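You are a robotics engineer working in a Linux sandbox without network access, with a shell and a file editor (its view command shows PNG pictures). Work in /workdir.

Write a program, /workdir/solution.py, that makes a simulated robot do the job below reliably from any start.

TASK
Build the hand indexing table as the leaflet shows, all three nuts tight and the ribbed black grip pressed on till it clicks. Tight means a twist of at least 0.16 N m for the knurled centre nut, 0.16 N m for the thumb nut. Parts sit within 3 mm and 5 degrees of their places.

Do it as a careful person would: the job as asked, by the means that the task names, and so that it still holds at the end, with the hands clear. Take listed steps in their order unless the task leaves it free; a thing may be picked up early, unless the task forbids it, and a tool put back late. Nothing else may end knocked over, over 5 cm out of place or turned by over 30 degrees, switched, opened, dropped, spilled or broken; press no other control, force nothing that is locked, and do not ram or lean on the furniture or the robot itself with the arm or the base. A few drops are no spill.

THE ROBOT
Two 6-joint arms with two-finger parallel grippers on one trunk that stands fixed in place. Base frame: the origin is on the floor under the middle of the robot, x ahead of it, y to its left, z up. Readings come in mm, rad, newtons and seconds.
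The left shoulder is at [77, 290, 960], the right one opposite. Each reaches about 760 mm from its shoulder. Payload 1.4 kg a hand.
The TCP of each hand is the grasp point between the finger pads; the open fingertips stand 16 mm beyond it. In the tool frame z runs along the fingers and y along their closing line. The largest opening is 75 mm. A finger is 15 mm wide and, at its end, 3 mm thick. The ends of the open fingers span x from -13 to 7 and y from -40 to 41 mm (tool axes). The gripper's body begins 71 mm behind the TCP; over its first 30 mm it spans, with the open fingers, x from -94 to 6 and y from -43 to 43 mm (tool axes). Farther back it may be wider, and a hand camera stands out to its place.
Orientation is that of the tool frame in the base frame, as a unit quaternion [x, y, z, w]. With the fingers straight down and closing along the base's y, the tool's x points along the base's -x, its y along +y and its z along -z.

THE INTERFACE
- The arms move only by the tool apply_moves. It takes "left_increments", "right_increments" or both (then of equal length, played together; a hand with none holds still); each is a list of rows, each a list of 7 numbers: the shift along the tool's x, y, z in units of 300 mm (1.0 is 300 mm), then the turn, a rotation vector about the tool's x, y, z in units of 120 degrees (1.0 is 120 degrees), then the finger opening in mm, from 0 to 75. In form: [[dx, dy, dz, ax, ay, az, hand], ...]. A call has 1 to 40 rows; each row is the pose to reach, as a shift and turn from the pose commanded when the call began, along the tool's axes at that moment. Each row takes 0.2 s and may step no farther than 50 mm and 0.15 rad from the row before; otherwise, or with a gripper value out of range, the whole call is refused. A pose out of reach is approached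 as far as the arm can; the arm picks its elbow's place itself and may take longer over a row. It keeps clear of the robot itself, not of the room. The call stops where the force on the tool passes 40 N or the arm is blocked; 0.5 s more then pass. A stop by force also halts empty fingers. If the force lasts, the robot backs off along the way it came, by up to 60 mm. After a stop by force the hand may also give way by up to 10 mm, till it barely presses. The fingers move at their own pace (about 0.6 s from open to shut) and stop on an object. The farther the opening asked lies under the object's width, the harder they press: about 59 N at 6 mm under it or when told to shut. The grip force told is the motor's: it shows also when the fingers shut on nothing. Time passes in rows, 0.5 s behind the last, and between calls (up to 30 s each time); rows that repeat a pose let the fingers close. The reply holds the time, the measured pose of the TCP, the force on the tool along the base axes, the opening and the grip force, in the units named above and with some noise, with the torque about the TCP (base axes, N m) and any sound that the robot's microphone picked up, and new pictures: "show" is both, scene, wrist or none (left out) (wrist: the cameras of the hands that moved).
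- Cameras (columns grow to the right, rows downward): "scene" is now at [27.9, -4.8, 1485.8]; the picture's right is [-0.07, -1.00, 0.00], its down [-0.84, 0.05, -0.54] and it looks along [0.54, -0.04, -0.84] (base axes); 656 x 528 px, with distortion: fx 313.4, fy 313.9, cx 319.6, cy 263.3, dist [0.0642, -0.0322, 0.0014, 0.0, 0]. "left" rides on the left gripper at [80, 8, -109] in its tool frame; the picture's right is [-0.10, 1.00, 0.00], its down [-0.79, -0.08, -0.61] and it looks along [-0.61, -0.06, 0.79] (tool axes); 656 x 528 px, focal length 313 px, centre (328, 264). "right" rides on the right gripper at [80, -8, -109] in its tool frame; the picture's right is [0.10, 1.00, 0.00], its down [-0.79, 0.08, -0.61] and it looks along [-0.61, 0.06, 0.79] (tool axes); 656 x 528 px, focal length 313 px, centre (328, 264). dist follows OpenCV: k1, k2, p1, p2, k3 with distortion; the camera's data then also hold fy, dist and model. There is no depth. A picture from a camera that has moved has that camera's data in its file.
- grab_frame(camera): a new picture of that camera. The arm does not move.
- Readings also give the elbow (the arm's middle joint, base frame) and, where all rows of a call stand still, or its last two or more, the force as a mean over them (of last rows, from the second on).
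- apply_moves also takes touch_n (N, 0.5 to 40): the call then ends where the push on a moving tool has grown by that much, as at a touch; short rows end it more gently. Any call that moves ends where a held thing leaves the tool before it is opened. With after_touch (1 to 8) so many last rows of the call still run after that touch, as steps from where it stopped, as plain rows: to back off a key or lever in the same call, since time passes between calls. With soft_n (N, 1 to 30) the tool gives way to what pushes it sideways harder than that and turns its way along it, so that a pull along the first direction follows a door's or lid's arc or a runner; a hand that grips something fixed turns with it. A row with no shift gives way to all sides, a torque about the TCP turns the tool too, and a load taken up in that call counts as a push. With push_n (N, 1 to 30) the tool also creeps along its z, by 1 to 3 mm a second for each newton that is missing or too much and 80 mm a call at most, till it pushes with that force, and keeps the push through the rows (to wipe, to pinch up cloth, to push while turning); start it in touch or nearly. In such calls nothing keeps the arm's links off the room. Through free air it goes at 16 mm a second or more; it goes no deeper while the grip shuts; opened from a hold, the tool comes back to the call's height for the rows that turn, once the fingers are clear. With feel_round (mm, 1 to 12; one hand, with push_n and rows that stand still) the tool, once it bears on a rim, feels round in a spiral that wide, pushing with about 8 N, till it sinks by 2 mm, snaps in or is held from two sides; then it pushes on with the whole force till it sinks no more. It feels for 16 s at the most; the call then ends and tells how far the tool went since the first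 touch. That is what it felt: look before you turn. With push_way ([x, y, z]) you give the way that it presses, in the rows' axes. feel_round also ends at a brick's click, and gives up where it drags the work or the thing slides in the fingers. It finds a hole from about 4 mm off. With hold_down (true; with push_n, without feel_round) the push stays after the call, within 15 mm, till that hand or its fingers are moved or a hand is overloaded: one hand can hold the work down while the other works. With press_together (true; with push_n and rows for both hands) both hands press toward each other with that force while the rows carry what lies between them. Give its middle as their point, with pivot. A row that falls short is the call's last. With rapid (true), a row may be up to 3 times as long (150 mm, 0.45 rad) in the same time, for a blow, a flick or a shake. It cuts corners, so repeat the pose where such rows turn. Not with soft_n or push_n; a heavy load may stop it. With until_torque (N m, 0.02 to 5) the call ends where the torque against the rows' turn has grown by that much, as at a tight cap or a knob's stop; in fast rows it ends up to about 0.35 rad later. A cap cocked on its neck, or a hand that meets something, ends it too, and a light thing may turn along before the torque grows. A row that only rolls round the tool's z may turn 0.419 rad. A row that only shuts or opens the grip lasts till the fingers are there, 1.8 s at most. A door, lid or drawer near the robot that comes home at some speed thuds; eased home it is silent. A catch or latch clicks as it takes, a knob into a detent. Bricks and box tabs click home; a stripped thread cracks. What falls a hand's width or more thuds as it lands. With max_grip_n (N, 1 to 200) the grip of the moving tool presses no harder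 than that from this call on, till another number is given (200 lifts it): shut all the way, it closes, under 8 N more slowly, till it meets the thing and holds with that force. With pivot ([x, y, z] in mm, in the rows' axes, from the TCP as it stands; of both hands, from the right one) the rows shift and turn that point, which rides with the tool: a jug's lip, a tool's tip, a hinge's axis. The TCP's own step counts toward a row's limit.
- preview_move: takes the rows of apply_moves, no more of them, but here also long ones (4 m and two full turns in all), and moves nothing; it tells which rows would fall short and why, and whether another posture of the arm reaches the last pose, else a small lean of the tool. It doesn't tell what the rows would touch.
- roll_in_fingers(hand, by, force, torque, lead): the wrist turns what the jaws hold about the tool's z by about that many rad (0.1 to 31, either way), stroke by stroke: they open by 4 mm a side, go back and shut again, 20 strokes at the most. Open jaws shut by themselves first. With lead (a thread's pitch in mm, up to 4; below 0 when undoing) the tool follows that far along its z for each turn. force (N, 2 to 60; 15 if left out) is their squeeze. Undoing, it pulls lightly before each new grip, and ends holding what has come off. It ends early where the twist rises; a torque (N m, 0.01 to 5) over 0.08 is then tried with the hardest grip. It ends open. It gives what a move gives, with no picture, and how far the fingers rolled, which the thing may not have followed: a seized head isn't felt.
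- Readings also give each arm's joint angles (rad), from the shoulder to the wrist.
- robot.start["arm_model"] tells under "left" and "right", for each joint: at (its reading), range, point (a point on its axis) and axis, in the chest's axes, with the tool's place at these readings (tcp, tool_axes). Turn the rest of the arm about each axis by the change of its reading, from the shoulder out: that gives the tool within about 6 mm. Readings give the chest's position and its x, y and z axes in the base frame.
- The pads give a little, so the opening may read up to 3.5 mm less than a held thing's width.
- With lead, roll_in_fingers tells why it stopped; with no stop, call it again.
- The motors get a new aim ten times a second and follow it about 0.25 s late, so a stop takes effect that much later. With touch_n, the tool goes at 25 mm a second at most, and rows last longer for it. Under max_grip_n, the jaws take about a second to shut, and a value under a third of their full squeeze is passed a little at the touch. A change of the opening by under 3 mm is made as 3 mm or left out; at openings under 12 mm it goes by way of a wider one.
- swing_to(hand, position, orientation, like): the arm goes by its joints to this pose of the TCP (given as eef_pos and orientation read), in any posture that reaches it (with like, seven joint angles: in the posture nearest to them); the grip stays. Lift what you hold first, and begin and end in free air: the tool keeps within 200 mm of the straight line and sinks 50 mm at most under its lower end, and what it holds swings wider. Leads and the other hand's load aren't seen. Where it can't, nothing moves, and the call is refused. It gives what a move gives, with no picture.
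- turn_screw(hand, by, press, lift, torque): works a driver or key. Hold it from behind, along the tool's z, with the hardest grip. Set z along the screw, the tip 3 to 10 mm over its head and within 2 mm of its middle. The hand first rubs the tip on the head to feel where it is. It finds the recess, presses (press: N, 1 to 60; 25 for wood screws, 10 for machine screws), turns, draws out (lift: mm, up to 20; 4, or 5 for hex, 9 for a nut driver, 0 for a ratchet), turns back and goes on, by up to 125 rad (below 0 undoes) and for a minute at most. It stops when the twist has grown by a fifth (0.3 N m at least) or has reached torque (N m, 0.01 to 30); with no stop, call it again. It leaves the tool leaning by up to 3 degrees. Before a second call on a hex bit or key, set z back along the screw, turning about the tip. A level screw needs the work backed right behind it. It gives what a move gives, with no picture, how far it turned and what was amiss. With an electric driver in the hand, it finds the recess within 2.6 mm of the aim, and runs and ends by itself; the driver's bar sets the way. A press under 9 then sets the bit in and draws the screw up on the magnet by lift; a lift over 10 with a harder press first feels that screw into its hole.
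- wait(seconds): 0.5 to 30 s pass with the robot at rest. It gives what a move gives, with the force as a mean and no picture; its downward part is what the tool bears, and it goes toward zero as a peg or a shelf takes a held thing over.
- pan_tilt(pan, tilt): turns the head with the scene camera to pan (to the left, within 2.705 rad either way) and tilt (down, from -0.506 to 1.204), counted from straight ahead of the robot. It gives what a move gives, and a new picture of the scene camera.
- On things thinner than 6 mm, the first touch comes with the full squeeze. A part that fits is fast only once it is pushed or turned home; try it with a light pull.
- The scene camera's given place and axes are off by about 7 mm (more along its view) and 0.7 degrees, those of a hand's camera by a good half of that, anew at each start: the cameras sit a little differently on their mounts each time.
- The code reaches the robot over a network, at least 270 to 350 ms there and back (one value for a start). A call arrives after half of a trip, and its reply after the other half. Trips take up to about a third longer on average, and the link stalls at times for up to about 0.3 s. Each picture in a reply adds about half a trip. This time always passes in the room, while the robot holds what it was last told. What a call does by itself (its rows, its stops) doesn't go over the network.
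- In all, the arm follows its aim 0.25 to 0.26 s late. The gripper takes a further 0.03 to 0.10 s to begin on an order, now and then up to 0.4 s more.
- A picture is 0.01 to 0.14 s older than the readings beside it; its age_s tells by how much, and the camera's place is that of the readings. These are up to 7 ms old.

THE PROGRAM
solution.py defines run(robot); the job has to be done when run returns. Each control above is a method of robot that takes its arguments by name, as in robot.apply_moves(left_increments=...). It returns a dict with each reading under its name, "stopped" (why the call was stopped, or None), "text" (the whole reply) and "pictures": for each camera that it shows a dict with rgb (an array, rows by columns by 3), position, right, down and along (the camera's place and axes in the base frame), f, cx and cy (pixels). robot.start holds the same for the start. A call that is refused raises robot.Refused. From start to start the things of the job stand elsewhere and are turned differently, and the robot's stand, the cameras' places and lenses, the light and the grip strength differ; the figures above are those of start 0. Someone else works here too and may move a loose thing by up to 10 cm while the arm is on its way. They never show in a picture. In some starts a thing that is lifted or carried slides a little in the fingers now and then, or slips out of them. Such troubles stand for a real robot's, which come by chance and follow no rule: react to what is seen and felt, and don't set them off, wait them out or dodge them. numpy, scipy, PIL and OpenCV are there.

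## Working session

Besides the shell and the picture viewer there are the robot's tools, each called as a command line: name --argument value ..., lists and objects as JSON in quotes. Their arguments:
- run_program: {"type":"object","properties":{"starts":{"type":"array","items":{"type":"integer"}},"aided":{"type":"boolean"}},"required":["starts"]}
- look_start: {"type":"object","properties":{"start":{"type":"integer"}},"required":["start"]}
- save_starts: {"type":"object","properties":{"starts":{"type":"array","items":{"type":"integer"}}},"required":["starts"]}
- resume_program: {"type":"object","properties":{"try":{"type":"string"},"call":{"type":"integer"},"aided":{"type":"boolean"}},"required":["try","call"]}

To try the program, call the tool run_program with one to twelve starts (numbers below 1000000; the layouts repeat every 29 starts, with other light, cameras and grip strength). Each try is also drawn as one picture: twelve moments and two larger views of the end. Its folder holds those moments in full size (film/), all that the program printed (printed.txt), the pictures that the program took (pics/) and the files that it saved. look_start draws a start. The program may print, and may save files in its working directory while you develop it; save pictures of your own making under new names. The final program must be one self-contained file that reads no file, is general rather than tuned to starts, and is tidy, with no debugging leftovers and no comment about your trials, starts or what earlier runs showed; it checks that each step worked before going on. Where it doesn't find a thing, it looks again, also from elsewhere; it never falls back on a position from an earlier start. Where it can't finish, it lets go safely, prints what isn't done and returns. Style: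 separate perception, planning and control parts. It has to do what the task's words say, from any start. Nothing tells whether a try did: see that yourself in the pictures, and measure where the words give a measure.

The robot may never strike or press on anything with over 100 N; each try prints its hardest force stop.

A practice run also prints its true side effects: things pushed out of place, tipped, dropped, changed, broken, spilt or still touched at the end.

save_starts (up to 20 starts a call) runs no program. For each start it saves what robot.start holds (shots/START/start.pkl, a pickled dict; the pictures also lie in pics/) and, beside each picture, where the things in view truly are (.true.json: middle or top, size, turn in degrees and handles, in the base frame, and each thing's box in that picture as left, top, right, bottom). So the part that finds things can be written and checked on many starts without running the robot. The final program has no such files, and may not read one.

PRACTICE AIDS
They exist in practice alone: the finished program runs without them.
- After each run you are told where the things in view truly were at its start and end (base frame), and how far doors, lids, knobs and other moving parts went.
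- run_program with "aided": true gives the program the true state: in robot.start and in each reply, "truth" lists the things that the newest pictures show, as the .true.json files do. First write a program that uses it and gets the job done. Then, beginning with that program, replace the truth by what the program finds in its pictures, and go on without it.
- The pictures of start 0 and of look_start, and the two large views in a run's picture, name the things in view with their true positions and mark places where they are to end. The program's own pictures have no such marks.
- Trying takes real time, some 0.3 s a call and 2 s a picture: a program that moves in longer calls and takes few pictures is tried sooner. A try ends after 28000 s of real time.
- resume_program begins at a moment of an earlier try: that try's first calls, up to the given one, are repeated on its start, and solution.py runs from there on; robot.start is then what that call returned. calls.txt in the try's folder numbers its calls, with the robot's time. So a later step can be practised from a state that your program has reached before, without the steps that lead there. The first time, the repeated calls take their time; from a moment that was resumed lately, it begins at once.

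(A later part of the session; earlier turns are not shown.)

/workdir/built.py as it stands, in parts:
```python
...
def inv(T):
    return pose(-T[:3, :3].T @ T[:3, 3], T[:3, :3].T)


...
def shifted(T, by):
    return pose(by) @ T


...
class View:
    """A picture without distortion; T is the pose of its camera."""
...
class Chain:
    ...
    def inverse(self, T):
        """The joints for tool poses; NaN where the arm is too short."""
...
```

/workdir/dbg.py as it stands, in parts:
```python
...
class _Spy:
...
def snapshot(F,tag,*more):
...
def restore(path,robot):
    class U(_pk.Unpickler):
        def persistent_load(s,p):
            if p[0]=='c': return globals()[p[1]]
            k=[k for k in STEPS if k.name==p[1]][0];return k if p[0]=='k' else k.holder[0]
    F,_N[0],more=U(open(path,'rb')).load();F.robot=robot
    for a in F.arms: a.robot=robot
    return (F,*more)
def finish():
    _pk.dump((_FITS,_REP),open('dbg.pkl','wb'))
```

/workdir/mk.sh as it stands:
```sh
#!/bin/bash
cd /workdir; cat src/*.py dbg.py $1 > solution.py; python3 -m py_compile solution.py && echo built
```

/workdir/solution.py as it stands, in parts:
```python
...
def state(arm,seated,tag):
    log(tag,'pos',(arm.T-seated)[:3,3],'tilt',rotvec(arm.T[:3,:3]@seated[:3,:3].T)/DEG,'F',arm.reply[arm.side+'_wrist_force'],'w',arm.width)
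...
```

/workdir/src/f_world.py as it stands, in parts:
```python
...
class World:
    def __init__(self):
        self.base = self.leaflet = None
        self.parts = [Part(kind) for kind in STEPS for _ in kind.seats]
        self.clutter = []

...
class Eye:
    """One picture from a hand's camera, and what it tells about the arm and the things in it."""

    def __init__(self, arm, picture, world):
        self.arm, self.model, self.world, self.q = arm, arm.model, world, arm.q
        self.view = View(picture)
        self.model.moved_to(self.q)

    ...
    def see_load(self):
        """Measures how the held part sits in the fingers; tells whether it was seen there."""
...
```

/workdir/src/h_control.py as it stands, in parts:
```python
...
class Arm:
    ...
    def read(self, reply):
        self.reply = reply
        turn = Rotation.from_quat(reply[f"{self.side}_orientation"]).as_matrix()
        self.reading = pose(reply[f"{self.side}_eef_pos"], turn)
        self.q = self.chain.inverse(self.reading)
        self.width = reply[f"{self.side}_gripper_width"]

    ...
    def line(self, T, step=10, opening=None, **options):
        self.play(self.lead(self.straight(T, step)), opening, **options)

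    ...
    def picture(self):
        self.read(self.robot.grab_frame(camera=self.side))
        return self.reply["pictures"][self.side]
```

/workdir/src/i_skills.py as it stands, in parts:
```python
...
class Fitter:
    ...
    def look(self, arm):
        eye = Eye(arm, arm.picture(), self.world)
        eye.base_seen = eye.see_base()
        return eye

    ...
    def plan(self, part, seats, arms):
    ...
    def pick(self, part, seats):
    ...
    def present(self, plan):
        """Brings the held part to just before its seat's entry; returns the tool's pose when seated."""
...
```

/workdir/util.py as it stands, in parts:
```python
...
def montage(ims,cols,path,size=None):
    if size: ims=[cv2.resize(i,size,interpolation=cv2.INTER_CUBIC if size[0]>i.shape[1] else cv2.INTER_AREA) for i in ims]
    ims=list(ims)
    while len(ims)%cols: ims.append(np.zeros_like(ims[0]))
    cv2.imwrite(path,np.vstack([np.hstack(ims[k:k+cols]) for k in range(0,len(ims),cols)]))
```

```bash
cd /workdir; cat src/g_planning.py src/h_control.py src/i_skills.py
```

```text
# ======================================================================================
# Planning: grasps that work at both ends, places to set things down, and free paths
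# ======================================================================================

Stance = namedtuple("Stance", "T back opening")  # a tool pose, the free way out of it, the fingers' opening there
Transfer = namedtuple("Transfer", "cost arm grasp pick place goal")
SLACK = 0.035
JOINT_LEVERS = np.array([550, 550, 420, 260, 200, 110])  # mm that the hand may move for a rad of each joint
LIFTS = (0, 35, 70, 120, 180)


class Planner:
    """Plans for one arm among given bodies."""

    def __init__(self, arm, bodies):
        self.arm, self.model = arm, arm.model
        self.bodies = list(bodies) + [(PLATFORM, self.model.frame(self.model.x))]

    def clearance(self, T, opening, load=None, also=()):
        """The least gap round the hand; load is a body in the tool's frame that rides along."""
        parts = [(finger_shape(round(opening)), T, 0), (WRIST, T, 6)]
        parts += [(load[0], T @ load[1], 0)] if load else []
        least = 15.0
        for shape, place, margin in parts:
            least = min(least, carry(place, shape.corners)[:, 2].min() - BENCH - margin)
            for other, where in self.bodies + list(also):
                if least > 0:
                    least = min(least, gap(shape, place, other, where, least + margin) - margin)
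        return least

    def strain(self, T):
        """A cost for tool poses that grows near the joints' limits, infinite beyond them."""
        q = self.model.joints(T)
        slack = self.model.chain.slack(q)
        cost = 0.04 / np.maximum(slack, 0.01) + 0.05 * q[..., 5] ** 2 + 0.3 * (q[..., 4] - np.pi / 2) ** 2
        return np.where(slack > SLACK, cost, np.inf)

    def ranked(self, tools, shifts):
        """The indices and costs of the tool poses that are in reach with each of the shifts."""
        cost = np.max([self.strain(pose(shift) @ tools) for shift in shifts], axis=0)
        return [(k, cost[k]) for k in np.argsort(cost) if np.isfinite(cost[k])]

    def stance(self, T, openings, margin, body):
        """How the hand gets in and out at a pose round a body, or None where it has no room."""
        for opening in openings:
            if self.clearance(T, opening) < margin or self.clearance(T, opening, also=[body]) < 0.5:
                continue
            for back in (-T[:3, 2], unit(Z - T[:3, 2]), Z):
                way = [shifted(T, back * d) for d in (8, 18, 32, 50, 70)]
                if np.isfinite(self.strain(way[-1])) and all(
                        self.clearance(P, opening, also=[body]) > min(margin, 1.5) for P in way):
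                    return Stance(T, back, opening)
        return None

    def pick_stance(self, kind, place, grasp, T):
        openings = [min(75, grasp.width + extra) for extra in (20, 11)]
        stance = self.stance(T, openings, 2.0, (kind.shape, place))
        if stance and all(self.clearance(shifted(T, Z * d), grasp.width) > 2 for d in (12, 25)):
            return stance
        return None

    def place_stance(self, kind, goal, grasp, T, travel):
        stance = self.stance(T, [grasp.width + 8, grasp.width + 5.5], 1.0, (kind.shape, goal))
        if stance and all(self.clearance(shifted(T, travel * s), grasp.width) > 1 for s in (0.3, 0.65, 1)):
            return stance
        return None

    def transfer(self, kind, place, goals, travel, limit=np.inf):
        """The cheapest way to take a part at place to one of the goals, entering along -travel."""
        options = []
        for g, grasp in enumerate(kind.grasps):
            picks = dict(self.ranked(place @ kind.same @ grasp.T, [0 * Z, 25 * Z]))
            for k, pick_cost in picks.items():
                for n, cost in self.ranked(goals @ kind.same[k] @ grasp.T, [0 * Z, travel]):
                    options.append((grasp.cost + pick_cost + cost, g, k, n))
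        picks, places = {}, {}
        for cost, g, k, n in sorted(options):
            if cost >= limit:
                break
            grasp = kind.grasps[g]
            tool = goals[n] @ kind.same[k] @ grasp.T
            key = (g, tool.round(1).tobytes())
            if picks.get((g, k), True) and key not in places:
                places[key] = self.place_stance(kind, goals[n], grasp, tool, travel)
            if places.get(key) and (g, k) not in picks:
                picks[g, k] = self.pick_stance(kind, place, grasp, place @ kind.same[k] @ grasp.T)
            if places.get(key) and picks[g, k]:
                return Transfer(cost, self.arm, grasp, picks[g, k], places[key], goals[n])
        return None

    def free(self, q_from, q_to, opening, load, margin):
        """Whether the hand keeps the margin on the joints' straight way."""
        count = 2 + int(np.abs(q_to - q_from) @ JOINT_LEVERS / 14)
        tools = self.model.tool(np.linspace(q_from, q_to, count)[1:-1]) if count > 2 else []
        return all(self.clearance(T, opening, load) > margin for T in tools)

    def raised(self, q, height):
        """The joints with the hand lifted by about height, and drawn in where reach demands it."""
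        T = self.model.tool(q)
        inward = unit((self.model.chain.points[0] - T[:3, 3]) * [1, 1, 0])
        for share in (0, 0.3, 0.6, 1):
            higher = self.model.joints(shifted(T, height * (Z + share * inward)))
            if self.model.chain.slack(higher) > 0:
                return higher
        return q - np.array([0, height / 450, 0, 0, 0, 0])

    def route(self, q_from, q_to, opening, load=None, margin=10):
        """Joint waypoints of the lowest free way between two postures, or None."""
        ends = [self.clearance(self.model.tool(q), opening, load) for q in (q_from, q_to)]
        for first, second in sorted(((a, b) for a in LIFTS for b in LIFTS), key=sum):
            a, b = self.raised(q_from, first) if first else q_from, self.raised(q_to, second) if second else q_to
            near_from, near_to = (min(margin, end - 1.5) for end in ends)
            middle = min(margin, near_from if not first else margin, near_to if not second else margin)
            if (self.free(a, b, opening, load, middle) and self.free(q_from, a, opening, load, near_from)
                    and self.free(b, q_to, opening, load, near_to)):
                return [a] * bool(first) + [b] * bool(second) + [q_to]
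        return None

    def outlook(self, target, distance, yaw, lean):
        """The tool pose whose camera looks at a point; yaw and lean count from the arm's own plane."""
        outward = target - self.model.chain.points[0]
        azimuth = np.arctan2(outward[1], outward[0])
        R = rot(Z * azimuth) @ rot(-Y * lean * DEG) @ rot(Z * yaw * DEG) @ np.diag([-1.0, 1, -1])
        return pose(target - R @ (self.model.mount()[:3, 3] + distance * unit(np.array([-0.3, 0, 0.95]))), R)


# ======================================================================================
# Control I: moving one arm. Its joints are soft and stick, so rows lead the way they go.
# ======================================================================================

ROW_UNITS = np.r_[np.full(3, 300.0), np.full(3, 120 * DEG)]
FRICTION = np.array([0.13, 0.42, 0.38, 0.24, 0.22, 0.25]) * DEG  # how far each joint trails its aim
DITHER = np.array([0.3, 1.0, 1.0, 0.6, 0.5, 0.7]) * DEG


class Trouble(Exception):
    """A step didn't go as planned; the message says what was seen or felt."""


@dataclass
class Load:
    part: Part
    T: np.ndarray  # the part's pose in the tool's frame
    width: float


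class Arm:
    def __init__(self, robot, side):
        start = robot.start
        self.robot, self.side, self.load = robot, side, None
        self.chain = Chain(start["arm_model"][side], pose(start["chest position"], np.transpose(start["chest axes"])))
        self.read(start)
        self.model = Calibration(self.chain, inv(self.reading) @ View(start["pictures"][side]).T)
        self.command, self.opening = self.reading, min(75.0, self.width)

    def read(self, reply):
        self.reply = reply
        turn = Rotation.from_quat(reply[f"{self.side}_orientation"]).as_matrix()
        self.reading = pose(reply[f"{self.side}_eef_pos"], turn)
        self.q = self.chain.inverse(self.reading)
        self.width = reply[f"{self.side}_gripper_width"]

    @property
    def T(self):
        return self.model.tool(self.q)

    def bodies(self):
        return [(finger_shape(round(self.width)), self.T), (WRIST, self.T)]

    def play(self, path, opening=None, **options):
        """Runs rows of joints; opening is one value or one for each row."""
        if not np.isfinite(path).all():
            raise Trouble(f"the {self.side} arm doesn't reach that far")
        openings = np.broadcast_to(self.opening if opening is None else opening, len(path))
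        targets = self.chain.forward(np.clip(path, *self.chain.limits.T))
        for first in range(0, len(path), 40):
            chunk = slice(first, first + 40)
            rows = [[*(to_twist(inv(self.command) @ T) / ROW_UNITS).tolist(), float(width)]
                    for T, width in zip(targets[chunk], openings[chunk])]
            self.read(self.robot.apply_moves(**{f"{self.side}_increments": rows}, **options))
            self.command, self.opening = targets[chunk][-1], openings[chunk][-1]
            short = [key for key in self.reply if key.startswith(f"{self.side} hand")]
            if self.reply["stopped"] or short:
                self.command = self.reading
                raise Trouble(f"the {self.side} arm stopped: {self.reply['stopped'] or short[0]}")

    def lead(self, path):
        """The rows that make the joints follow a path in spite of their friction."""
        path = np.vstack([self.q, path])
        stuck, rows = np.zeros(6), []
        for before, q in zip(path, path[1:]):
            stuck = np.clip(stuck + 3 * (q - before), -FRICTION, FRICTION)
            rows.append(q + stuck)
        return np.array(rows)

    def glide(self, waypoints, opening=None, step=32):
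        """Goes through joint waypoints, easing in and out."""
        points = np.vstack([self.q] + list(waypoints))
        lengths = np.r_[0, np.cumsum((np.abs(np.diff(points, axis=0)) * JOINT_LEVERS).max(1) + 1e-6)]
        fine = np.array([np.interp(np.linspace(0, lengths[-1], 60), lengths, joint) for joint in points.T]).T
        tools = self.chain.forward(fine)
        steps = [max(d / step, a / 0.1) for d, a in (apart(A, B) for A, B in zip(tools, tools[1:]))]
        effort = np.r_[0, np.cumsum(steps) + 1e-9 * np.arange(1, 60)]
        count = int(effort[-1]) + 3
        speed = np.minimum(1, np.minimum(np.arange(count) + 0.5, count - 0.5 - np.arange(count)) / 2)
        marks = np.cumsum(speed) / speed.sum() * effort[-1]
        self.play(self.lead(np.array([np.interp(marks, effort, joint) for joint in fine.T]).T), opening)

    def straight(self, T, step):
        """Joints along the straight line from here to a tool pose."""
        here = self.T
        turn, count = rotvec(here[:3, :3].T @ T[:3, :3]), int(np.ceil(max(np.divide(apart(here, T), (step, 0.05)))))
        shares = np.linspace(0, 1, max(count, 1) + 1)[1:]
        return self.model.joints(np.array([pose((1 - s) * here[:3, 3] + s * T[:3, 3], here[:3, :3] @ rot(turn * s))
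                                           for s in shares]))

    def line(self, T, step=10, opening=None, **options):
        self.play(self.lead(self.straight(T, step)), opening, **options)

    def settle(self, T, opening=None):
        """Goes to a near pose and shakes the friction out; what is left is the command's own error."""
        q = self.model.joints(T)
        swings = np.repeat([1, -0.8, 0.62, -0.46, 0.32, -0.2, 0], 2)[:-1]
        self.play(np.vstack([self.straight(T, 12), q + swings[:, None] * DITHER]), opening)
        self.command = self.reading

    def fingers(self, opening, **options):
        self.play(self.chain.inverse(self.command)[None], opening, **options)

    def picture(self):
        self.read(self.robot.grab_frame(camera=self.side))
        return self.reply["pictures"][self.side]


# ======================================================================================
# Control II: the skills of the job, each checked by sight or touch
# ======================================================================================

class Fitter:
    def __init__(self, robot):
        self.robot, self.world = robot, World()
        self.arms = [Arm(robot, side) for side in ("left", "right")]

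    def planner(self, arm, part=None):
        others = [body for other in self.arms if other is not arm for body in other.bodies()]
        return Planner(arm, self.world.bodies(part) + others)

    def look(self, arm):
        eye = Eye(arm, arm.picture(), self.world)
        eye.base_seen = eye.see_base()
        return eye

    def travel(self, arm, T, opening=None):
        load = arm.load and (arm.load.part.kind.shape, arm.load.T)
        target = arm.model.joints(T)
        width = arm.width if opening is None else max(opening, arm.width)
        route = np.isfinite(target).all() and self.planner(arm).route(arm.q, target, width, load)
        if not route:
            raise Trouble(f"no free way for the {arm.side} arm")
        arm.glide(route, opening)

    @staticmethod
    def park_pose(arm):
        foot = arm.chain.points[0]
        return pose([foot[0] + 200, 1.45 * foot[1], 1000], np.diag([-1.0, 1, -1]))

    def park(self, arm):
        if apart(arm.T, self.park_pose(arm))[0] > 50:
            self.travel(arm, self.park_pose(arm))

    def overview(self):
        view = View(self.robot.pan_tilt(pan=0.05, tilt=1.0)["pictures"]["scene"])
        return view, [body for arm in self.arms for body in arm.bodies()]

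    def get_ready(self):
        for arm in self.arms:
            Eye(arm, self.robot.start["pictures"][arm.side], self.world).see_hand()
            arm.glide([arm.model.joints(self.park_pose(arm))], 75)
        view, hands = self.overview()
        if not self.world.find_fixtures(view, hands):
            raise Trouble("the base and the leaflet weren't found")
        self.world.survey(view, hands)
        for arm in self.arms:
            self.calibrate(arm)
            self.park(arm)

    def calibrate(self, arm):
        """Looks at the base from several sides."""
        target, good = carry(self.world.base, [-15, 0, 15]), 0
        for yaw, distance in ((0, 270), (0, 230), (60, 230), (25, 210), (-60, 230), (-25, 210), (0, 200), (40, 250)):
            planner = self.planner(arm)
            views = [planner.outlook(target, distance, yaw, lean) for lean in range(5 + 15 * (good % 2), 50, 5)]
            views = [T for T in views if np.isfinite(planner.strain(T)) and planner.clearance(T, 75) > 8]
            if views and good < 5:
                self.travel(arm, views[0], 75)
                eye = self.look(arm)
                eye.see_hand()
                good += eye.base_seen
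        if good < 3:
            raise Trouble(f"the {arm.side} camera doesn't make out the base")

    def plan(self, part, seats, arms):
        kind, best = part.kind, None
        goals = np.vstack([self.world.base @ seat @ kind.alike for seat in seats])
        for arm in arms:
            planner = Planner(arm, self.world.bodies(part))
            best = planner.transfer(kind, part.T, goals, -kind.way * (kind.entry + 5),
                                    best.cost if best else np.inf) or best
        if best is None:
            raise Trouble(f"no way to take the {kind.name}")
        return best

    def pick(self, part, seats):
        plan = self.plan(part, seats, self.arms)
        arm = plan.arm
        for other in self.arms:
            if other is not arm:
                self.park(other)
        for _ in range(3):
            self.travel(arm, shifted(plan.pick.T, 70 * plan.pick.back), 75)
            eye = self.look(arm)
            if not (eye.see_part(part, 30) or eye.see_part(part, 140)):
                raise Trouble(f"the {part.kind.name} isn't where it was")
            before, plan = plan, self.plan(part, seats, [arm])
            if np.all(np.less(apart(before.pick.T, plan.pick.T), (15, 0.3))):
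                break
        hold = inv(part.T) @ plan.pick.T
        arm.settle(shifted(plan.pick.T, 28 * plan.pick.back), plan.pick.opening)
        before = part.T
        if not self.look(arm).see_part(part, 12) or apart(before, part.T)[0] > 6:
            raise Trouble(f"the {part.kind.name} has moved")
        if part.kind.yaws == (0, 0):
            part.T = pose(part.T[:3, 3], before[:3, :3])
        target = part.T @ hold
        arm.line(target, 6)
        for _ in range(2):
            if apart(arm.T, target)[0] > 1.5:
                arm.line(target)
        at = inv(arm.T) @ part.T
        arm.fingers(0, max_grip_n=45)
        if abs(arm.width + 1 - plan.grasp.width) > 3.5:
            raise Trouble(f"the fingers closed to {arm.width} mm on the {part.kind.name}")
        off = to_twist(at @ hold) * [1, 0, 1, 0, 1, 0]
        arm.load = Load(part, from_twist(off) @ inv(hold), arm.width)
        if part.in_holder:
            self.world.clutter.append((part.kind.holder[0], part.T))
        part.T, part.in_holder = None, False
        arm.line(shifted(arm.T, 25 * Z), 6)
        return plan

    def present(self, plan):
        """Brings the held part to just before its seat's entry; returns the tool's pose when seated."""
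        arm, kind = plan.arm, plan.arm.load.part.kind
        entry = -kind.way * (kind.entry + 4)
        self.travel(arm, shifted(plan.place.T, entry + 25 * plan.place.back))
        for _ in range(3):
            if not self.look(arm).see_load():
                raise Trouble(f"the {kind.name} isn't seen in the fingers")
            seated = plan.goal @ inv(arm.load.T)
            if apart(arm.T, shifted(seated, entry))[0] < 1.2:
                break
            arm.settle(shifted(seated, entry))
        return seated
```

```bash
cd /workdir; cat dbg.py x1.py dev.py t6.py util.py; ls runs start0 start0/pics shots
```

```text
# ---------------- development only ----------------
import pickle as _pk, time as _tm, os as _os
np.set_printoptions(suppress=True,precision=2,linewidth=200)
_LOG=open('log.txt','a');_FITS=[];_N=[0];_REP=[]
def log(*a):
    print(f'[{_N[0]}]',*a,file=_LOG,flush=True)
_name={id(BASE):'base',id(LEAFLET):'leaflet'}
for _k in STEPS:
    _name[id(_k.shape)]=_k.name
    if _k.holder: _name[id(_k.holder[1])]=_k.name+'+'
def _draw(view,items,size=420):
    pts=[view.project(carry(T,visible_edges(view,s,T,o)[:,:3])) for s,T,o in items]
    al=np.vstack(pts)
    if len(al): c=(al.max(0)+al.min(0))/2;r=int(np.ptp(al,axis=0).max()/2+25)
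    else: c=view.centre;r=328
    k=size/(2*r);M=np.array([[-k,0,size/2+k*c[0]],[0,-k,size/2+k*c[1]]])
    im=cv2.warpAffine((255*(view.rgb[:,:,::-1]/255)**.8).astype(np.uint8),M,(size,size),flags=cv2.INTER_CUBIC)
    for p,col in zip(pts,[(255,0,255),(255,255,0),(0,0,255),(255,0,0)]*5):
        for q in p@M[:,:2].T+M[:,2]: cv2.circle(im,tuple((q*16).astype(int).tolist()),11,col,-1,cv2.LINE_AA,4)
    return im
_locate=locate;_seen=[]
def locate(view,shape,guess,cov,others=(),reach=12):
    f=_locate(view,shape,guess,cov,others,reach);_seen.append((f,shape,guess,others));return f
def _wrap_eye(name):
    orig=getattr(Eye,name)
    def w(self,*a,**k):
        _seen.clear();t=_tm.process_time();before=self.camera.copy();r=orig(self,*a,**k)
        if _seen:
            f,sh,g,o=max(_seen,key=lambda e:e[0].support*(e[0].count>30))
            if f.count:
                log(name,self.arm.side,_name.get(id(sh)),'ok' if r is not None and r is not False else 'NO','sup',np.array([e[0].support for e in _seen]),'n',f.count,'d',to_twist(inv(g)@f.T)*[1,1,1,57,57,57],'cam moved',(self.camera-before)[:3,3],'%.1fs'%(_tm.process_time()-t))
                im=_draw(self.view,[(sh,f.T,o)]);cv2.putText(im,f'{_N[0]} {name[4:]} {f.support:.2f}',(3,14),0,.5,(0,0,255),1);cv2.imwrite(f'o{_N[0]:04d}_{name[4:]}.jpg',im)
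                _FITS.append(dict(n=_N[0],what=name,side=self.arm.side,name=_name.get(id(sh)),T=f.T,support=f.support,cam=self.camera,q=self.q,width=self.arm.width,mount=self.model.mount(),ok=r is not None and r is not False))
        return r
    setattr(Eye,name,w)
for _n in [n for n in dir(Eye) if n.startswith('see_')]: _wrap_eye(_n)
class _Spy:
    def __init__(s,r): s.r=r;s.start=r.start;s.Refused=r.Refused
    def __getattr__(s,n):
        f=getattr(s.r,n)
        def w(**k):
            rep=f(**k)
            if n!='preview_move': _N[0]+=1
            _REP.append((n,k,{a:(b if a!='pictures' else {c:{x:y for x,y in p.items() if x!='rgb'} for c,p in b.items()}) for a,b in rep.items()}))
            odd={a:b for a,b in rep.items() if b is not None and not a.startswith(('left_','right_','chest','head','left joints','right joints')) and a not in('text','time','pictures')}
            if odd: log(n,odd)
            return rep
        return w
def snapshot(F,tag,*more):
    r=F.robot;F.robot=None
    for a in F.arms: a.robot=None
    class P(_pk.Pickler):
        def persistent_id(s,o):
            if isinstance(o,Kind): return ('k',o.name)
            if isinstance(o,Shape):
                for k in STEPS:
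                    if k.holder and o is k.holder[0]: return ('h',k.name)
            if isinstance(o,type) and o.__name__ in globals() and o.__module__==Arm.__module__: return ('c',o.__name__)
    P(open(f'snap{_N[0]}.pkl','wb')).dump((F,_N[0],more));log('snapshot',tag)
    F.robot=r
    for a in F.arms: a.robot=r
def restore(path,robot):
    class U(_pk.Unpickler):
        def persistent_load(s,p):
            if p[0]=='c': return globals()[p[1]]
            k=[k for k in STEPS if k.name==p[1]][0];return k if p[0]=='k' else k.holder[0]
    F,_N[0],more=U(open(path,'rb')).load();F.robot=robot
    for a in F.arms: a.robot=robot
    return (F,*more)
def finish():
    _pk.dump((_FITS,_REP),open('dbg.pkl','wb'))
def state(arm,seated,tag):
    log(tag,'pos',(arm.T-seated)[:3,3],'tilt',rotvec(arm.T[:3,:3]@seated[:3,:3].T)/DEG,'F',arm.reply[arm.side+'_wrist_force'],'w',arm.width)
def run(robot):
    robot=_Spy(robot)
    try:
        F=Fitter(robot);F.get_ready();W=F.world
        log('base',W.base[:3,3],heading(W.base)/DEG,[(p.kind.name,None if p.T is None else p.T[:2,3].round()) for p in W.parts])
        for a in F.arms: log(a.side,a.model.x.reshape(5,6)*[[1,1,1,57,57,57],[57]*6,[57]*6,[1,1,1,57,57,57],[1,1,1,57,57,57]])
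        snapshot(F,'ready')
        part=W.parts[0];plan=F.pick(part,part.kind.seats);arm=plan.arm
        seated=F.present(plan);state(arm,seated,'presented');snapshot(F,'presented',plan,seated)
        for z in (76,73,70,68,66,64,60):
            arm.line(shifted(seated,z*Z),2);state(arm,seated,z)
        F.look(arm).see_load()
    except Exception:
        import traceback;print(traceback.format_exc()[-700:])
    finish()
import glob,sys,pickle,json,time,types
def build(skip=()):
    return ''.join(open(f).read() for f in sorted(glob.glob('/workdir/src/*.py')) if not any(k in f for k in skip))
exec(compile(build(),'/workdir/built.py','exec'))
open('/workdir/built.py','w').write(build())
from util import truth,montage
np.set_printoptions(suppress=True,precision=2,linewidth=170)
NAMES={'thrust bearing':'thrust bearing','worm wheel':'worm wheel','slotted face plate':'face plate','worm shaft':'worm shaft','half shell':'half shell','saddle clamp':'saddle clamp','thumb nut':'thumb nut','knurled centre nut':'centre nut','ribbed hand grip':'hand grip'}
def true_pose(t):
    n=NAMES[t['name']];y=t['yaw']*DEG+(np.pi/2 if n in('hand grip','half shell','saddle clamp') else 0)
    T=flat(*t['centre'][:2],t['centre'][2] if n in('worm shaft','hand grip') else 740,y)
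    return T@pose([0,10,0]) if n=='worm shaft' else T
def scene_pic(i):
    return pickle.load(open(f'/workdir/runs/006_start{i}/park.pkl' if i<12 else f'/workdir/shots/{i}/start.pkl','rb'))['pictures']['scene']
from dev import *
LAY=pickle.load(open('layouts.pkl','rb'))
KIND={k.name:k for k in STEPS}
def layout(i):
    d=pickle.load(open(f'shots/{i}/start.pkl','rb'));TR=truth(i)
    arms={s:types.SimpleNamespace(side=s,model=Calibration(Chain(d['arm_model'][s],pose(d['chest position'])),np.eye(4))) for s in('left','right')}
    g=[t for t in TR if t['name']=='sample gear'];l=[t for t in TR if 'table leaflet' in t['name']]
    B=flat(g[0]['centre'][0]+96,g[0]['centre'][1]+464,740) if g else LAY[i][0]
    L=flat(*l[0]['centre'][:2],740,(l[0]['yaw']+90)*DEG)@pose([-96.5,0,0]) if l else LAY[i][1] if i<13 else B@pose([170,0,0])
    items=[[KIND[NAMES[t['name']]],true_pose(t)] for t in TR if t['name'] in NAMES]
    extra=[(k.holder[0],T) for k,T in items if k.holder]
    return arms,B,L,items,extra
if __name__=='__main__':
  for i in map(int,sys.argv[1:]) if sys.argv[1:] else range(29):
    arms,B,L,items,extra=layout(i);t0=time.time();out=f'{i} {B[:2,3].round()} n{len(items)}'
    for kind in STEPS:
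        for it,seat in zip(sorted([x for x in items if x[0] is kind],key=lambda x:-x[1][1,3]),kind.seats):
            bodies=[(BASE,B),(LEAFLET,L)]+extra+[(k.shape,T) for k,T in items if T is not it[1]]
            best=None
            for a in arms.values():
                p=Planner(a,bodies).transfer(kind,it[1],B@seat@kind.alike,-kind.way*(kind.entry+5),best.cost if best else np.inf)
                best=p or best
            lean=lambda T:int(round(np.arccos(-T[2,2])/DEG))
            out+=f' |{kind.name[-5:]} '+(f'{best.arm.side[0]}{lean(best.pick.T)}/{lean(best.place.T)}' if best else f'NONE{it[1][:2,3].round()}')
            it[1]=B@seat
    print(out,'%.0fs'%(time.time()-t0),flush=True)
import numpy as np, cv2, json, pickle, glob
def loadpic(path):
    d=json.load(open(path.replace('.png','.json')))
    d={k:(np.array(v) if isinstance(v,list) else v) for k,v in d.items()}
    d['rgb']=cv2.imread(path)[:,:,::-1].copy()
    return d
def ray(p,u,v):
    K=np.array([[p['f'],0,p['cx']],[0,p.get('fy',p['f']),p['cy']],[0,0,1]])
    x=cv2.undistortPoints(np.array([[[u,v]]],float),K,np.array(p.get('dist',np.zeros(5)),float))[0,0]
    return p['right']*x[0]+p['down']*x[1]+p['along']
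def onplane(p,u,v,z):
    r=ray(p,u,v);return p['position']+r*(z-p['position'][2])/r[2]
def truth(i):
    T={}
    for c in ['scene','left','right']:
        for t in json.load(open(f'/workdir/shots/{i}/pics/000_{c}.true.json'))['things']:
            T[(t['name'],tuple(t['centre']))]=t
    return list(T.values())
def montage(ims,cols,path,size=None):
    if size: ims=[cv2.resize(i,size,interpolation=cv2.INTER_CUBIC if size[0]>i.shape[1] else cv2.INTER_AREA) for i in ims]
    ims=list(ims)
    while len(ims)%cols: ims.append(np.zeros_like(ims[0]))
    cv2.imwrite(path,np.vstack([np.hstack(ims[k:k+cols]) for k in range(0,len(ims),cols)]))
runs:
003_start17
004_start17
005_start17
006_start0
006_start1
006_start10
006_start11
006_start2
006_start3
006_start4
006_start5
006_start6
006_start7
006_start8
006_start9
007_start17

shots:
0
1
10
11
12
13
14
15
16
17
18
19
2
20
21
22
23
24
25
26
27
28
3
4
5
6
7
8
9

start0:
pics

start0/pics:
000_left.json
000_left.png
000_right.json
000_right.png
000_scene.json
000_scene.png
```

View /workdir/start0/pics/000_scene.png

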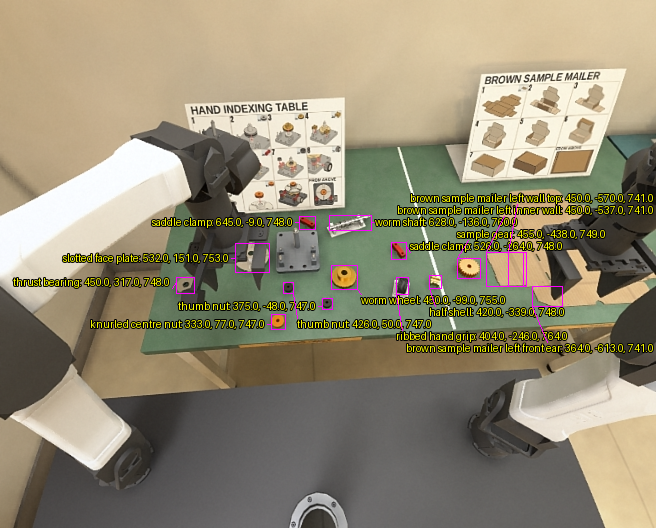

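```bash
cd /workdir; ls runs/007_start17 runs/007_start17/pics; python3 -c "
import pickle
F,R=pickle.load(open('runs/007_start17/dbg.pkl','rb'))
for n,k,r in R[-2:]: print(n,{a:b for a,b in r.items() if a!='pictures'}, r.get('pictures'))
"; cat runs/007_start17/log.txt
```

```text
runs/007_start17:
calls.txt
dbg.pkl
film
film.png
log.txt
pics
printed.txt
solution.py

runs/007_start17/pics:
000_left.json
000_left.png
000_right.json
000_right.png
000_scene.json
000_scene.png
004_scene.json
004_scene.png
007_left.json
007_left.png
apply_moves {'stopped': None, 'text': "time: 24.0\nleft_eef_pos: [414.2, 26.5, 899.6]\nleft_orientation: [0.314, 0.948, -0.017, 0.044]\nleft_wrist_force: [-3.0, 1.2, -0.5]\nleft_wrist_torque: [-0.03, -0.02, 0.01]\nleft_gripper_width: 75.1\nleft_grasp_force: 0.0\nleft_joint angles: [0.654, 0.84, 0.0, 0.944, 1.264, 1.567, 0.017]\nleft_elbow: [231.9, 168.1, 1135.9]\nright_eef_pos: [258.5, -436.0, 999.8]\nright_orientation: [0.0, 1.0, -0.004, -0.001]\nright_wrist_force: [-0.2, -0.6, -0.3]\nright_wrist_torque: [0.0, -0.01, -0.03]\nright_gripper_width: 75.1\nright_grasp_force: 0.0\nright_joint angles: [-0.506, 0.021, 0.0, 1.726, 1.391, 1.578, -0.506]\nright_elbow: [81.9, -312.1, 1224.1]\nleft joints allow a turn about the tool's z of: [2.094, -2.094]\nchest position: [0.0, 0.1, 960.1]\nchest axes: [[1.0, 0.0, 0.0], [0.0, 1.0, 0.0], [0.0, 0.0, 1.0]]\nhead pan, tilt: [0.052, 1.0]", 'time': 24.0, 'left_eef_pos': [414.2, 26.5, 899.6], 'left_orientation': [0.314, 0.948, -0.017, 0.044], 'left_wrist_force': [-3.0, 1.2, -0.5], 'left_wrist_torque': [-0.03, -0.02, 0.01], 'left_gripper_width': 75.1, 'left_grasp_force': 0.0, 'left_joint angles': [0.654, 0.84, 0.0, 0.944, 1.264, 1.567, 0.017], 'left_elbow': [231.9, 168.1, 1135.9], 'right_eef_pos': [258.5, -436.0,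 999.8], 'right_orientation': [0.0, 1.0, -0.004, -0.001], 'right_wrist_force': [-0.2, -0.6, -0.3], 'right_wrist_torque': [0.0, -0.01, -0.03], 'right_gripper_width': 75.1, 'right_grasp_force': 0.0, 'right_joint angles': [-0.506, 0.021, 0.0, 1.726, 1.391, 1.578, -0.506], 'right_elbow': [81.9, -312.1, 1224.1], "left joints allow a turn about the tool's z of": [2.094, -2.094], 'chest position': [0.0, 0.1, 960.1], 'chest axes': [[1.0, 0.0, 0.0], [0.0, 1.0, 0.0], [0.0, 0.0, 1.0]], 'head pan, tilt': [0.052, 1.0]} {}
grab_frame {'stopped': None, 'text': 'taken', 'taken': ''} {'left': {'position': array([ 346. ,   85.7, 1001.3]), 'right': array([0.6729, 0.7397, 0.0033]), 'down': array([ 0.5377, -0.492 ,  0.6846]), 'along': array([ 0.5081, -0.4589, -0.7289]), 'f': 313.4, 'cx': 328.0, 'cy': 264.0, 'age_s': 0.03}}
[5] grab_frame {'taken': ''}
```

```bash
cd /workdir; python3 - <<'E'
import re
p='src/h_control.py';s=open(p).read()
s=s.replace('''    def picture(self):
        self.read(self.robot.grab_frame(camera=self.side))
        return self.reply["pictures"][self.side]
''','''    def view(self):
        view = View(self.robot.grab_frame(camera=self.side)["pictures"][self.side])
        self.q = self.chain.inverse(view.T @ inv(self.model.nominal_mount))
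        return view
''')
open(p,'w').write(s)
p='src/f_world.py';s=open(p).read()
s=s.replace('''    def __init__(self, arm, picture, world):
        self.arm, self.model, self.world, self.q = arm, arm.model, world, arm.q
        self.view = View(picture)
''','''    def __init__(self, arm, view, world):
        self.arm, self.model, self.view, self.world, self.q = arm, arm.model, view, world, arm.q
''')
open(p,'w').write(s)
p='src/i_skills.py';s=open(p).read()
s=s.replace('Eye(arm, arm.picture(), self.world)','Eye(arm, arm.view(), self.world)').replace('Eye(arm, self.robot.start["pictures"][arm.side], self.world)','Eye(arm, View(self.robot.start["pictures"][arm.side]), self.world)')
open(p,'w').write(s)
E
./mk.sh x1.py
```

```text
built
```

run_program --starts '[17]'

```text
start 17: the program ran to its end; ended at 101 s after 34 calls; force stops 0; side effects: wt bearing is still touched; picture: runs/008_start17/film.png
truly, at the start (base frame, mm): thrust bearing middle [449.0, 108.0, 748.0], turned 26.0 degrees; worm wheel middle [307.0, 206.0, 755.0], turned -14.0 degrees; slotted face plate middle [436.0, 309.0, 753.0], turned -122.0 degrees; worm shaft middle [505.0, -152.0, 760.0], turned -15.0 degrees; half shell middle [428.0, -123.0, 748.0], turned -119.0 degrees; saddle clamp middle [306.0, -306.0, 748.0], turned 19.0 degrees; half shell middle [225.0, 30.0, 748.0], turned -153.0 degrees; saddle clamp middle [439.0, -290.0, 748.0], turned -49.0 degrees; thumb nut middle [299.0, 23.0, 747.0], turned -62.0 degrees; thumb nut middle [240.0, -60.0, 747.0], turned -111.0 degrees; knurled centre nut middle [365.0, 98.0, 747.0], turned 123.0 degrees; ribbed hand grip middle [541.0, -263.0, 764.0], turned -93.0 degrees; worm holder middle [508.0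, -143.0, 751.0], turned -108.0 degrees; knob holder middle [540.0, -264.0, 744.0], turned -93.0 degrees; sample gear middle [355.0, -438.0, 749.0], turned -90.0 degrees; hand table leaflet middle [667.0, 112.0, 873.0], turned -92.0 degrees
truly, at the end (base frame, mm): thrust bearing middle [445.0, 19.0, 862.0], turned -174.0 degrees; worm wheel middle [307.0, 206.0, 755.0], turned -14.0 degrees; slotted face plate middle [436.0, 309.0, 753.0], turned -122.0 degrees; worm shaft middle [505.0, -152.0, 760.0], turned -15.0 degrees; half shell middle [428.0, -123.0, 748.0], turned -119.0 degrees; saddle clamp middle [306.0, -306.0, 748.0], turned 19.0 degrees; half shell middle [225.0, 30.0, 748.0], turned -153.0 degrees; saddle clamp middle [439.0, -290.0, 748.0], turned -49.0 degrees; thumb nut middle [299.0, 23.0, 747.0], turned -62.0 degrees; thumb nut middle [240.0, -60.0, 747.0], turned -111.0 degrees; knurled centre nut middle [365.0, 98.0, 747.0], turned 123.0 degrees; ribbed hand grip middle [541.0, -263.0, 764.0], turned -93.0 degrees; worm holder middle [508.0, -143.0, 751.0], turned -108.0 degrees; hand table leaflet middle [667.0, 112.0, 873.0], turned -92.0 degrees; sample gear middle [355.0, -438.0, 749.0], turned -90.0 degrees; brown sample mailer left inner wall middle [350.0, -537.0, 741.0], turned to 0.0 degrees (shut 90.0, open 0.0)
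truly, parts that move: brown sample mailer left inner wall turns from 90 (shut) to 0 (open) degrees: 0 at the start, 0 to 0 on the way, 0 at the end; brown sample mailer left wall top turns from 90 (shut) to 0 (open) degrees: 0 at the start, 0 to 0 on the way, 0 at the end; brown sample mailer left outer wall turns from 90 (shut) to 0 (open) degrees: -0 at the start, -0 to -0 on the way, -0 at the end; brown sample mailer left front ear turns from 90 (shut) to 0 (open) degrees: -0 at the start, -0 to -0 on the way, -0 at the end
nt call last):
  File "solution.py", line 1412, in run
    seated=F.present(plan);state(arm,seated,'presented');snapshot(F,'presented',plan,seated)
  File "solution.py", line 1322, in present
    if not self.look(arm).see_load():
           ~~~~~~~~~~~~~~~~~~~~~~~^^
  File "solution.py", line 1357, in w
    _seen.clear();t=_tm.process_time();before=self.camera.copy();r=orig(self,*a,**k)
                                                                   ~~~~^^^^^^^^^^^^^
  File "solution.py", line 953, in see_load
    fit = fits[fits[1].support > fits[0].support + 0.05]
          ~~~~^^^^^^^^^^^^^^^^^^^^^^^^^^^^^^^^^^^^^^^^^^
TypeError: list indices must be integers or slices, not numpy.bool
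```

```bash
cd /workdir; cat runs/008_start17/log.txt | cut -c1-220; cat > mo.py <<'E'
import sys,glob,cv2,numpy as np
from util import montage
d=sys.argv[1] if '/' in sys.argv[1] else sorted(glob.glob(f'runs/{int(sys.argv[1]):03d}_*'))[0]
lo,hi=(int(sys.argv[2]),int(sys.argv[3])) if len(sys.argv)>3 else (0,9999)
pat=sys.argv[4] if len(sys.argv)>4 else ''
fs=[f for f in sorted(glob.glob(d+'/o[0-9]*.jpg')) if lo<=int(f.split('/')[-1][1:5])<=hi and any(p in f.split('/')[-1] for p in pat.split(','))]
n=len(fs);cols=min(n,3 if n<=6 else 4 if n<=12 else 5);sz=420 if n<=6 else 350 if n<=12 else 290
montage([cv2.imread(f) for f in fs[:25]],cols,'m.png',(sz,sz));print(n)
E
python3 mo.py 8
```

```text
[5] grab_frame {'taken': ''}
[5] see_base left base ok sup [0.67] n 1949 d [ 2.72 10.49 -0.18  1.57  2.59  3.94] cam moved [-10.45   3.4   -5.77] 0.5s
[7] grab_frame {'taken': ''}
[7] see_base left base ok sup [0.67] n 1871 d [ 1.1   0.65 -0.17 -0.22  0.26  0.34] cam moved [-1.45 -0.63 -0.03] 0.3s
[9] grab_frame {'taken': ''}
[9] see_base left base ok sup [0.64] n 1943 d [ 1.72  0.58  0.07  0.19 -0.07  0.09] cam moved [-1.42  0.29  0.08] 0.3s
[11] grab_frame {'taken': ''}
[11] see_base left base ok sup [0.67] n 1734 d [-1.35 -1.63 -0.15 -0.03  0.06 -0.16] cam moved [1.01 1.19 0.04] 0.2s
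[13] grab_frame {'taken': ''}
[13] see_base left base ok sup [0.63] n 1905 d [-0.23 -1.31  0.71 -0.05 -0.16 -0.19] cam moved [ 0.56  1.02 -0.55] 0.3s
[16] grab_frame {'taken': ''}
[16] see_base right base ok sup [0.51] n 2007 d [11.6   1.38  1.8  -0.19 -0.32  2.86] cam moved [-14.11   3.47  -1.4 ] 0.5s
[18] grab_frame {'taken': ''}
[18] see_base right base ok sup [0.52] n 1879 d [ 1.02 -1.39  0.01 -0.03  0.06 -0.29] cam moved [-0.74  0.7  -0.17] 0.3s
[20] grab_frame {'taken': ''}
[20] see_base right base ok sup [0.52] n 1964 d [-0.32 -0.64  0.93 -0.22 -0.19  0.15] cam moved [ 0.84 -0.19 -1.13] 0.3s
[22] grab_frame {'taken': ''}
[22] see_base right base ok sup [0.53] n 1770 d [ 0.92 -1.27 -0.84 -0.16  0.17 -0.21] cam moved [-0.91  0.54  0.26] 0.2s
[24] grab_frame {'taken': ''}
[24] see_base right base ok sup [0.52] n 1969 d [ 1.27 -0.15  0.36  0.09 -0.12 -0.13] cam moved [-0.8   0.27 -0.18] 0.3s
[25] base [445.14  24.54 740.  ] -0.4399087009476714 [('thrust bearing', array([442., 113.])), ('worm wheel', array([298., 208.])), ('half shell', array([217.,  31.])), ('half shell', array([ 418., -120.])), ('worm shaft
[25] left [[ -0.11   3.05  -1.4    0.05   0.02   0.41]
 [  0.11   0.14   0.13  -2.88  -0.7   -3.62]
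 [  0.     0.     0.     0.3    0.91   0.  ]
 [-19.89   3.65  -1.17   0.26  -0.68  -0.09]
 [  0.48   0.74  -0.22   0.04   0.01  -0.08]]
[25] right [[  4.46  -1.67  -5.34  -0.24  -0.04  -0.2 ]
 [ -0.22   0.14   0.18  -0.34  -0.59   2.23]
 [  0.     0.     0.     0.23   0.91   0.  ]
 [-13.54   1.76   1.51  -0.49  -0.19  -0.37]
 [ -0.61   0.33  -0.04   0.04   0.02  -0.05]]
[25] snapshot ready
[27] grab_frame {'taken': ''}
[27] see_base left base ok sup [0.68] n 1151 d [-1.25  0.17 -0.6   0.26  0.21 -0.12] cam moved [0.33 0.72 0.23] 0.2s
[27] see_part left thrust bearing ok sup [0.77 0.78] n 168 d [ 0.24 -7.6  -0.37  0.03 -0.04 -0.41] cam moved [0.02 0.01 0.02] 0.2s
[29] grab_frame {'taken': ''}
[29] see_base left base ok sup [0.66] n 1130 d [ 0.42  1.12 -0.38  0.06  0.06  0.08] cam moved [-0.47 -0.89  0.26] 0.2s
[29] see_part left thrust bearing ok sup [0.84 0.84] n 168 d [-0.41 -0.42 -1.04  0.01 -0.06  0.48] cam moved [ 0.01 -0.01  0.05] 0.2s
[34] grab_frame {'taken': ''}
[34] see_base left base ok sup [0.54] n 1094 d [ 0.03 -1.03  0.47  0.06 -0.11 -0.05] cam moved [ 0.4   1.2  -0.47] 0.3s
15
```

View /workdir/m.png

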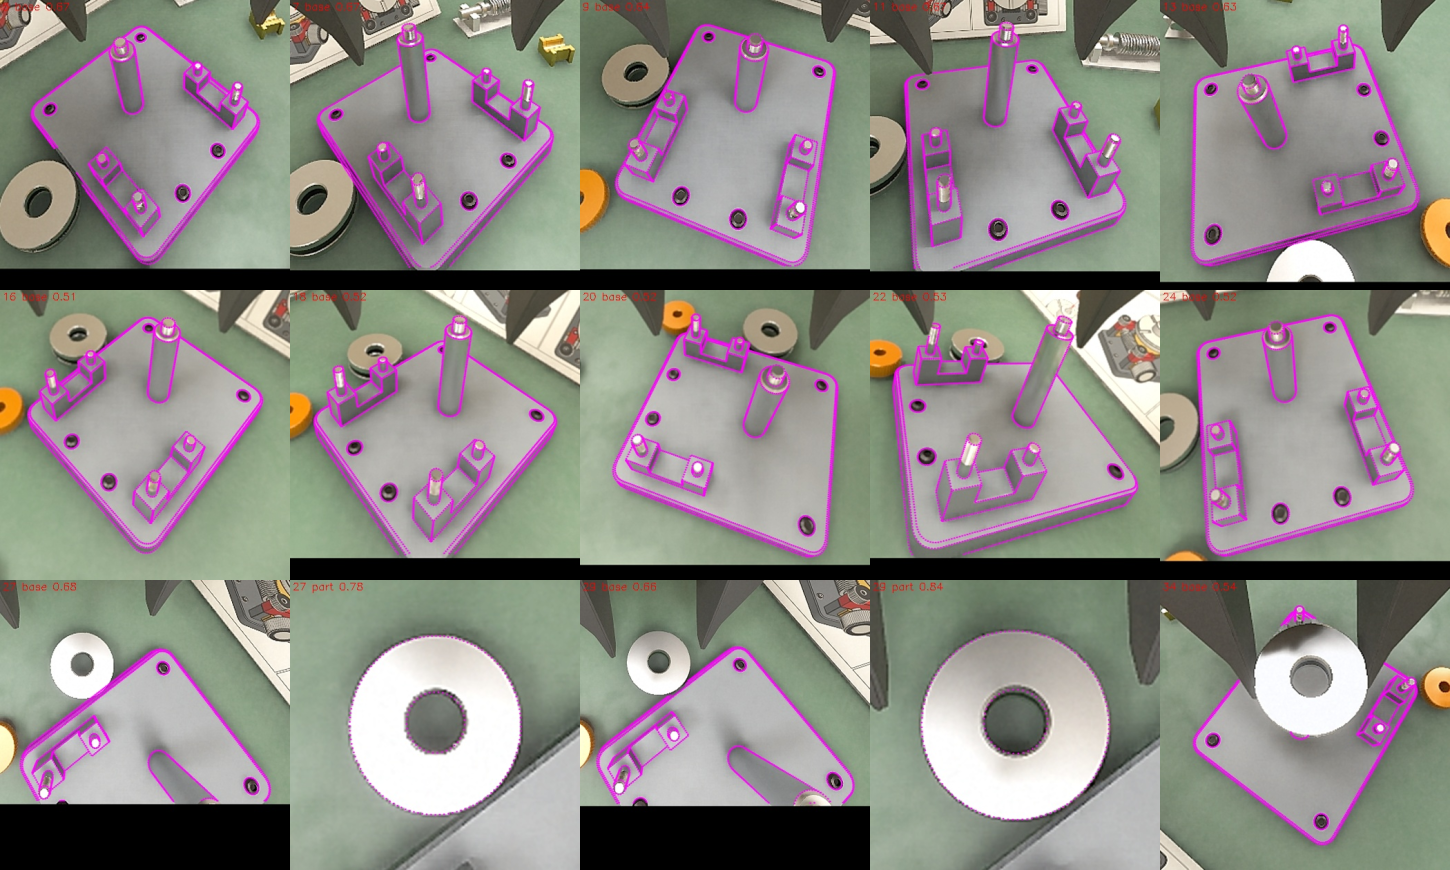

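View /workdir/runs/008_start17/film.png

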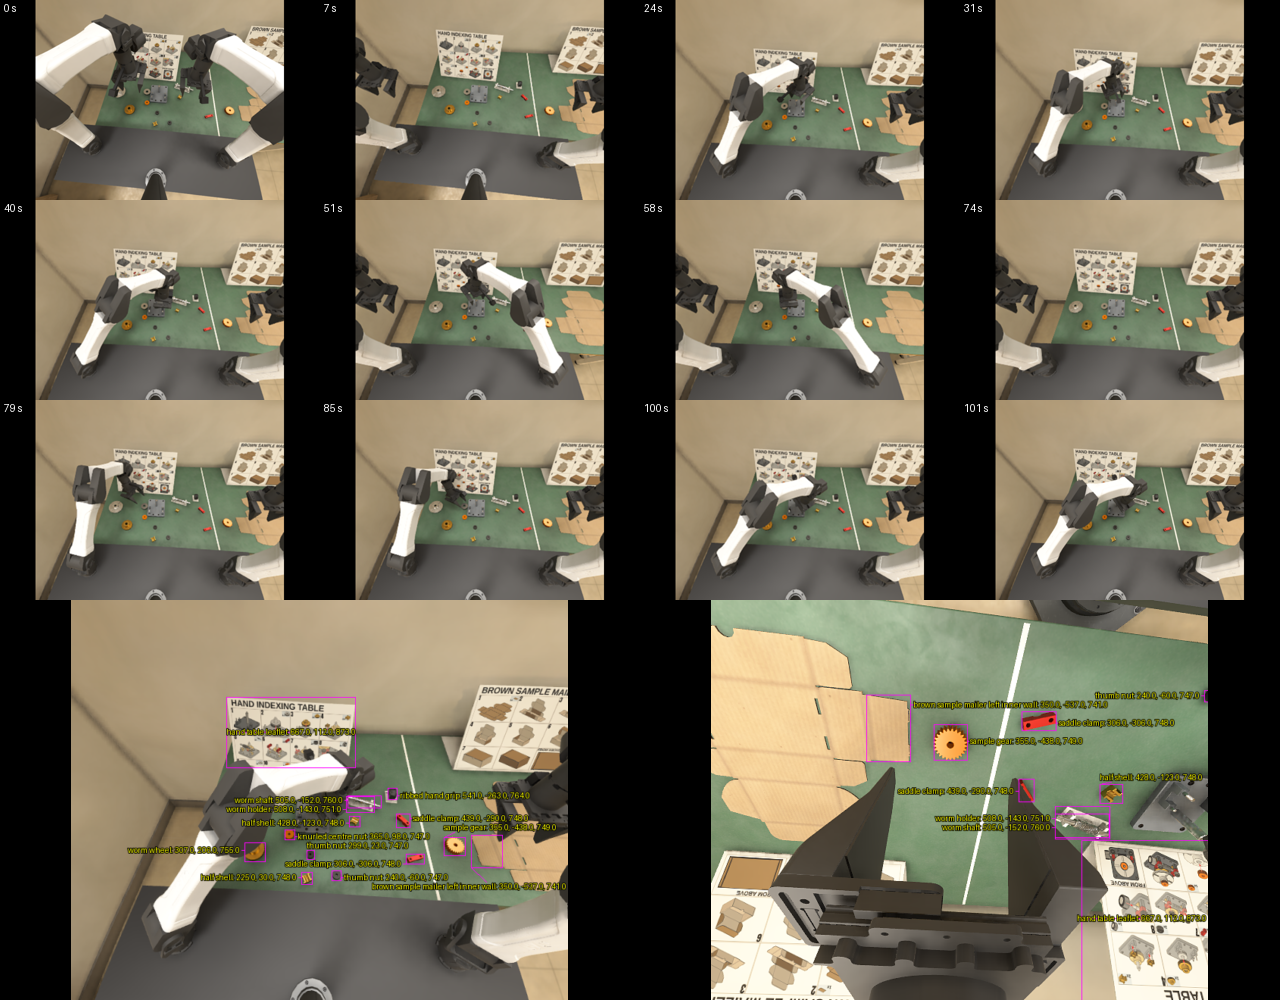

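```bash
cd /workdir; sed -i 's/fit = fits\[fits\[1\].support > fits\[0\].support + 0.05\]/fit = fits[1] if fits[1].support > fits[0].support + 0.05 else fits[0]/' src/f_world.py
sed -i "s/not in('text','time','pictures')/not in('text','time','pictures','taken')/" dbg.py
cat > x1.py <<'E'
def run(robot):
    robot=_Spy(robot)
    try:
        F,=restore('/workdir/runs/008_start17/snap25.pkl',robot);W=F.world
        part=W.parts[0];plan=F.pick(part,part.kind.seats);arm=plan.arm
        seated=F.present(plan);state(arm,seated,'presented');snapshot(F,'presented',plan,seated)
        for z in (76,73,70,68,66,64,60):
            arm.line(shifted(seated,z*Z),2);state(arm,seated,z)
        F.look(arm).see_load()
    except Exception:
        import traceback;print(traceback.format_exc()[-700:])
    finish()
E
./mk.sh x1.py; sed -n 20,30p runs/008_start17/calls.txt | cut -c1-200
```

```text
built
20 58.5 s grab_frame
21 62.2 s apply_moves
22 62.5 s grab_frame
23 67.7 s apply_moves
24 68.1 s grab_frame
25 73.6 s apply_moves
26 78.6 s apply_moves
27 79.0 s grab_frame
28 84.5 s apply_moves
29 84.9 s grab_frame
30 87.3 s apply_moves
```

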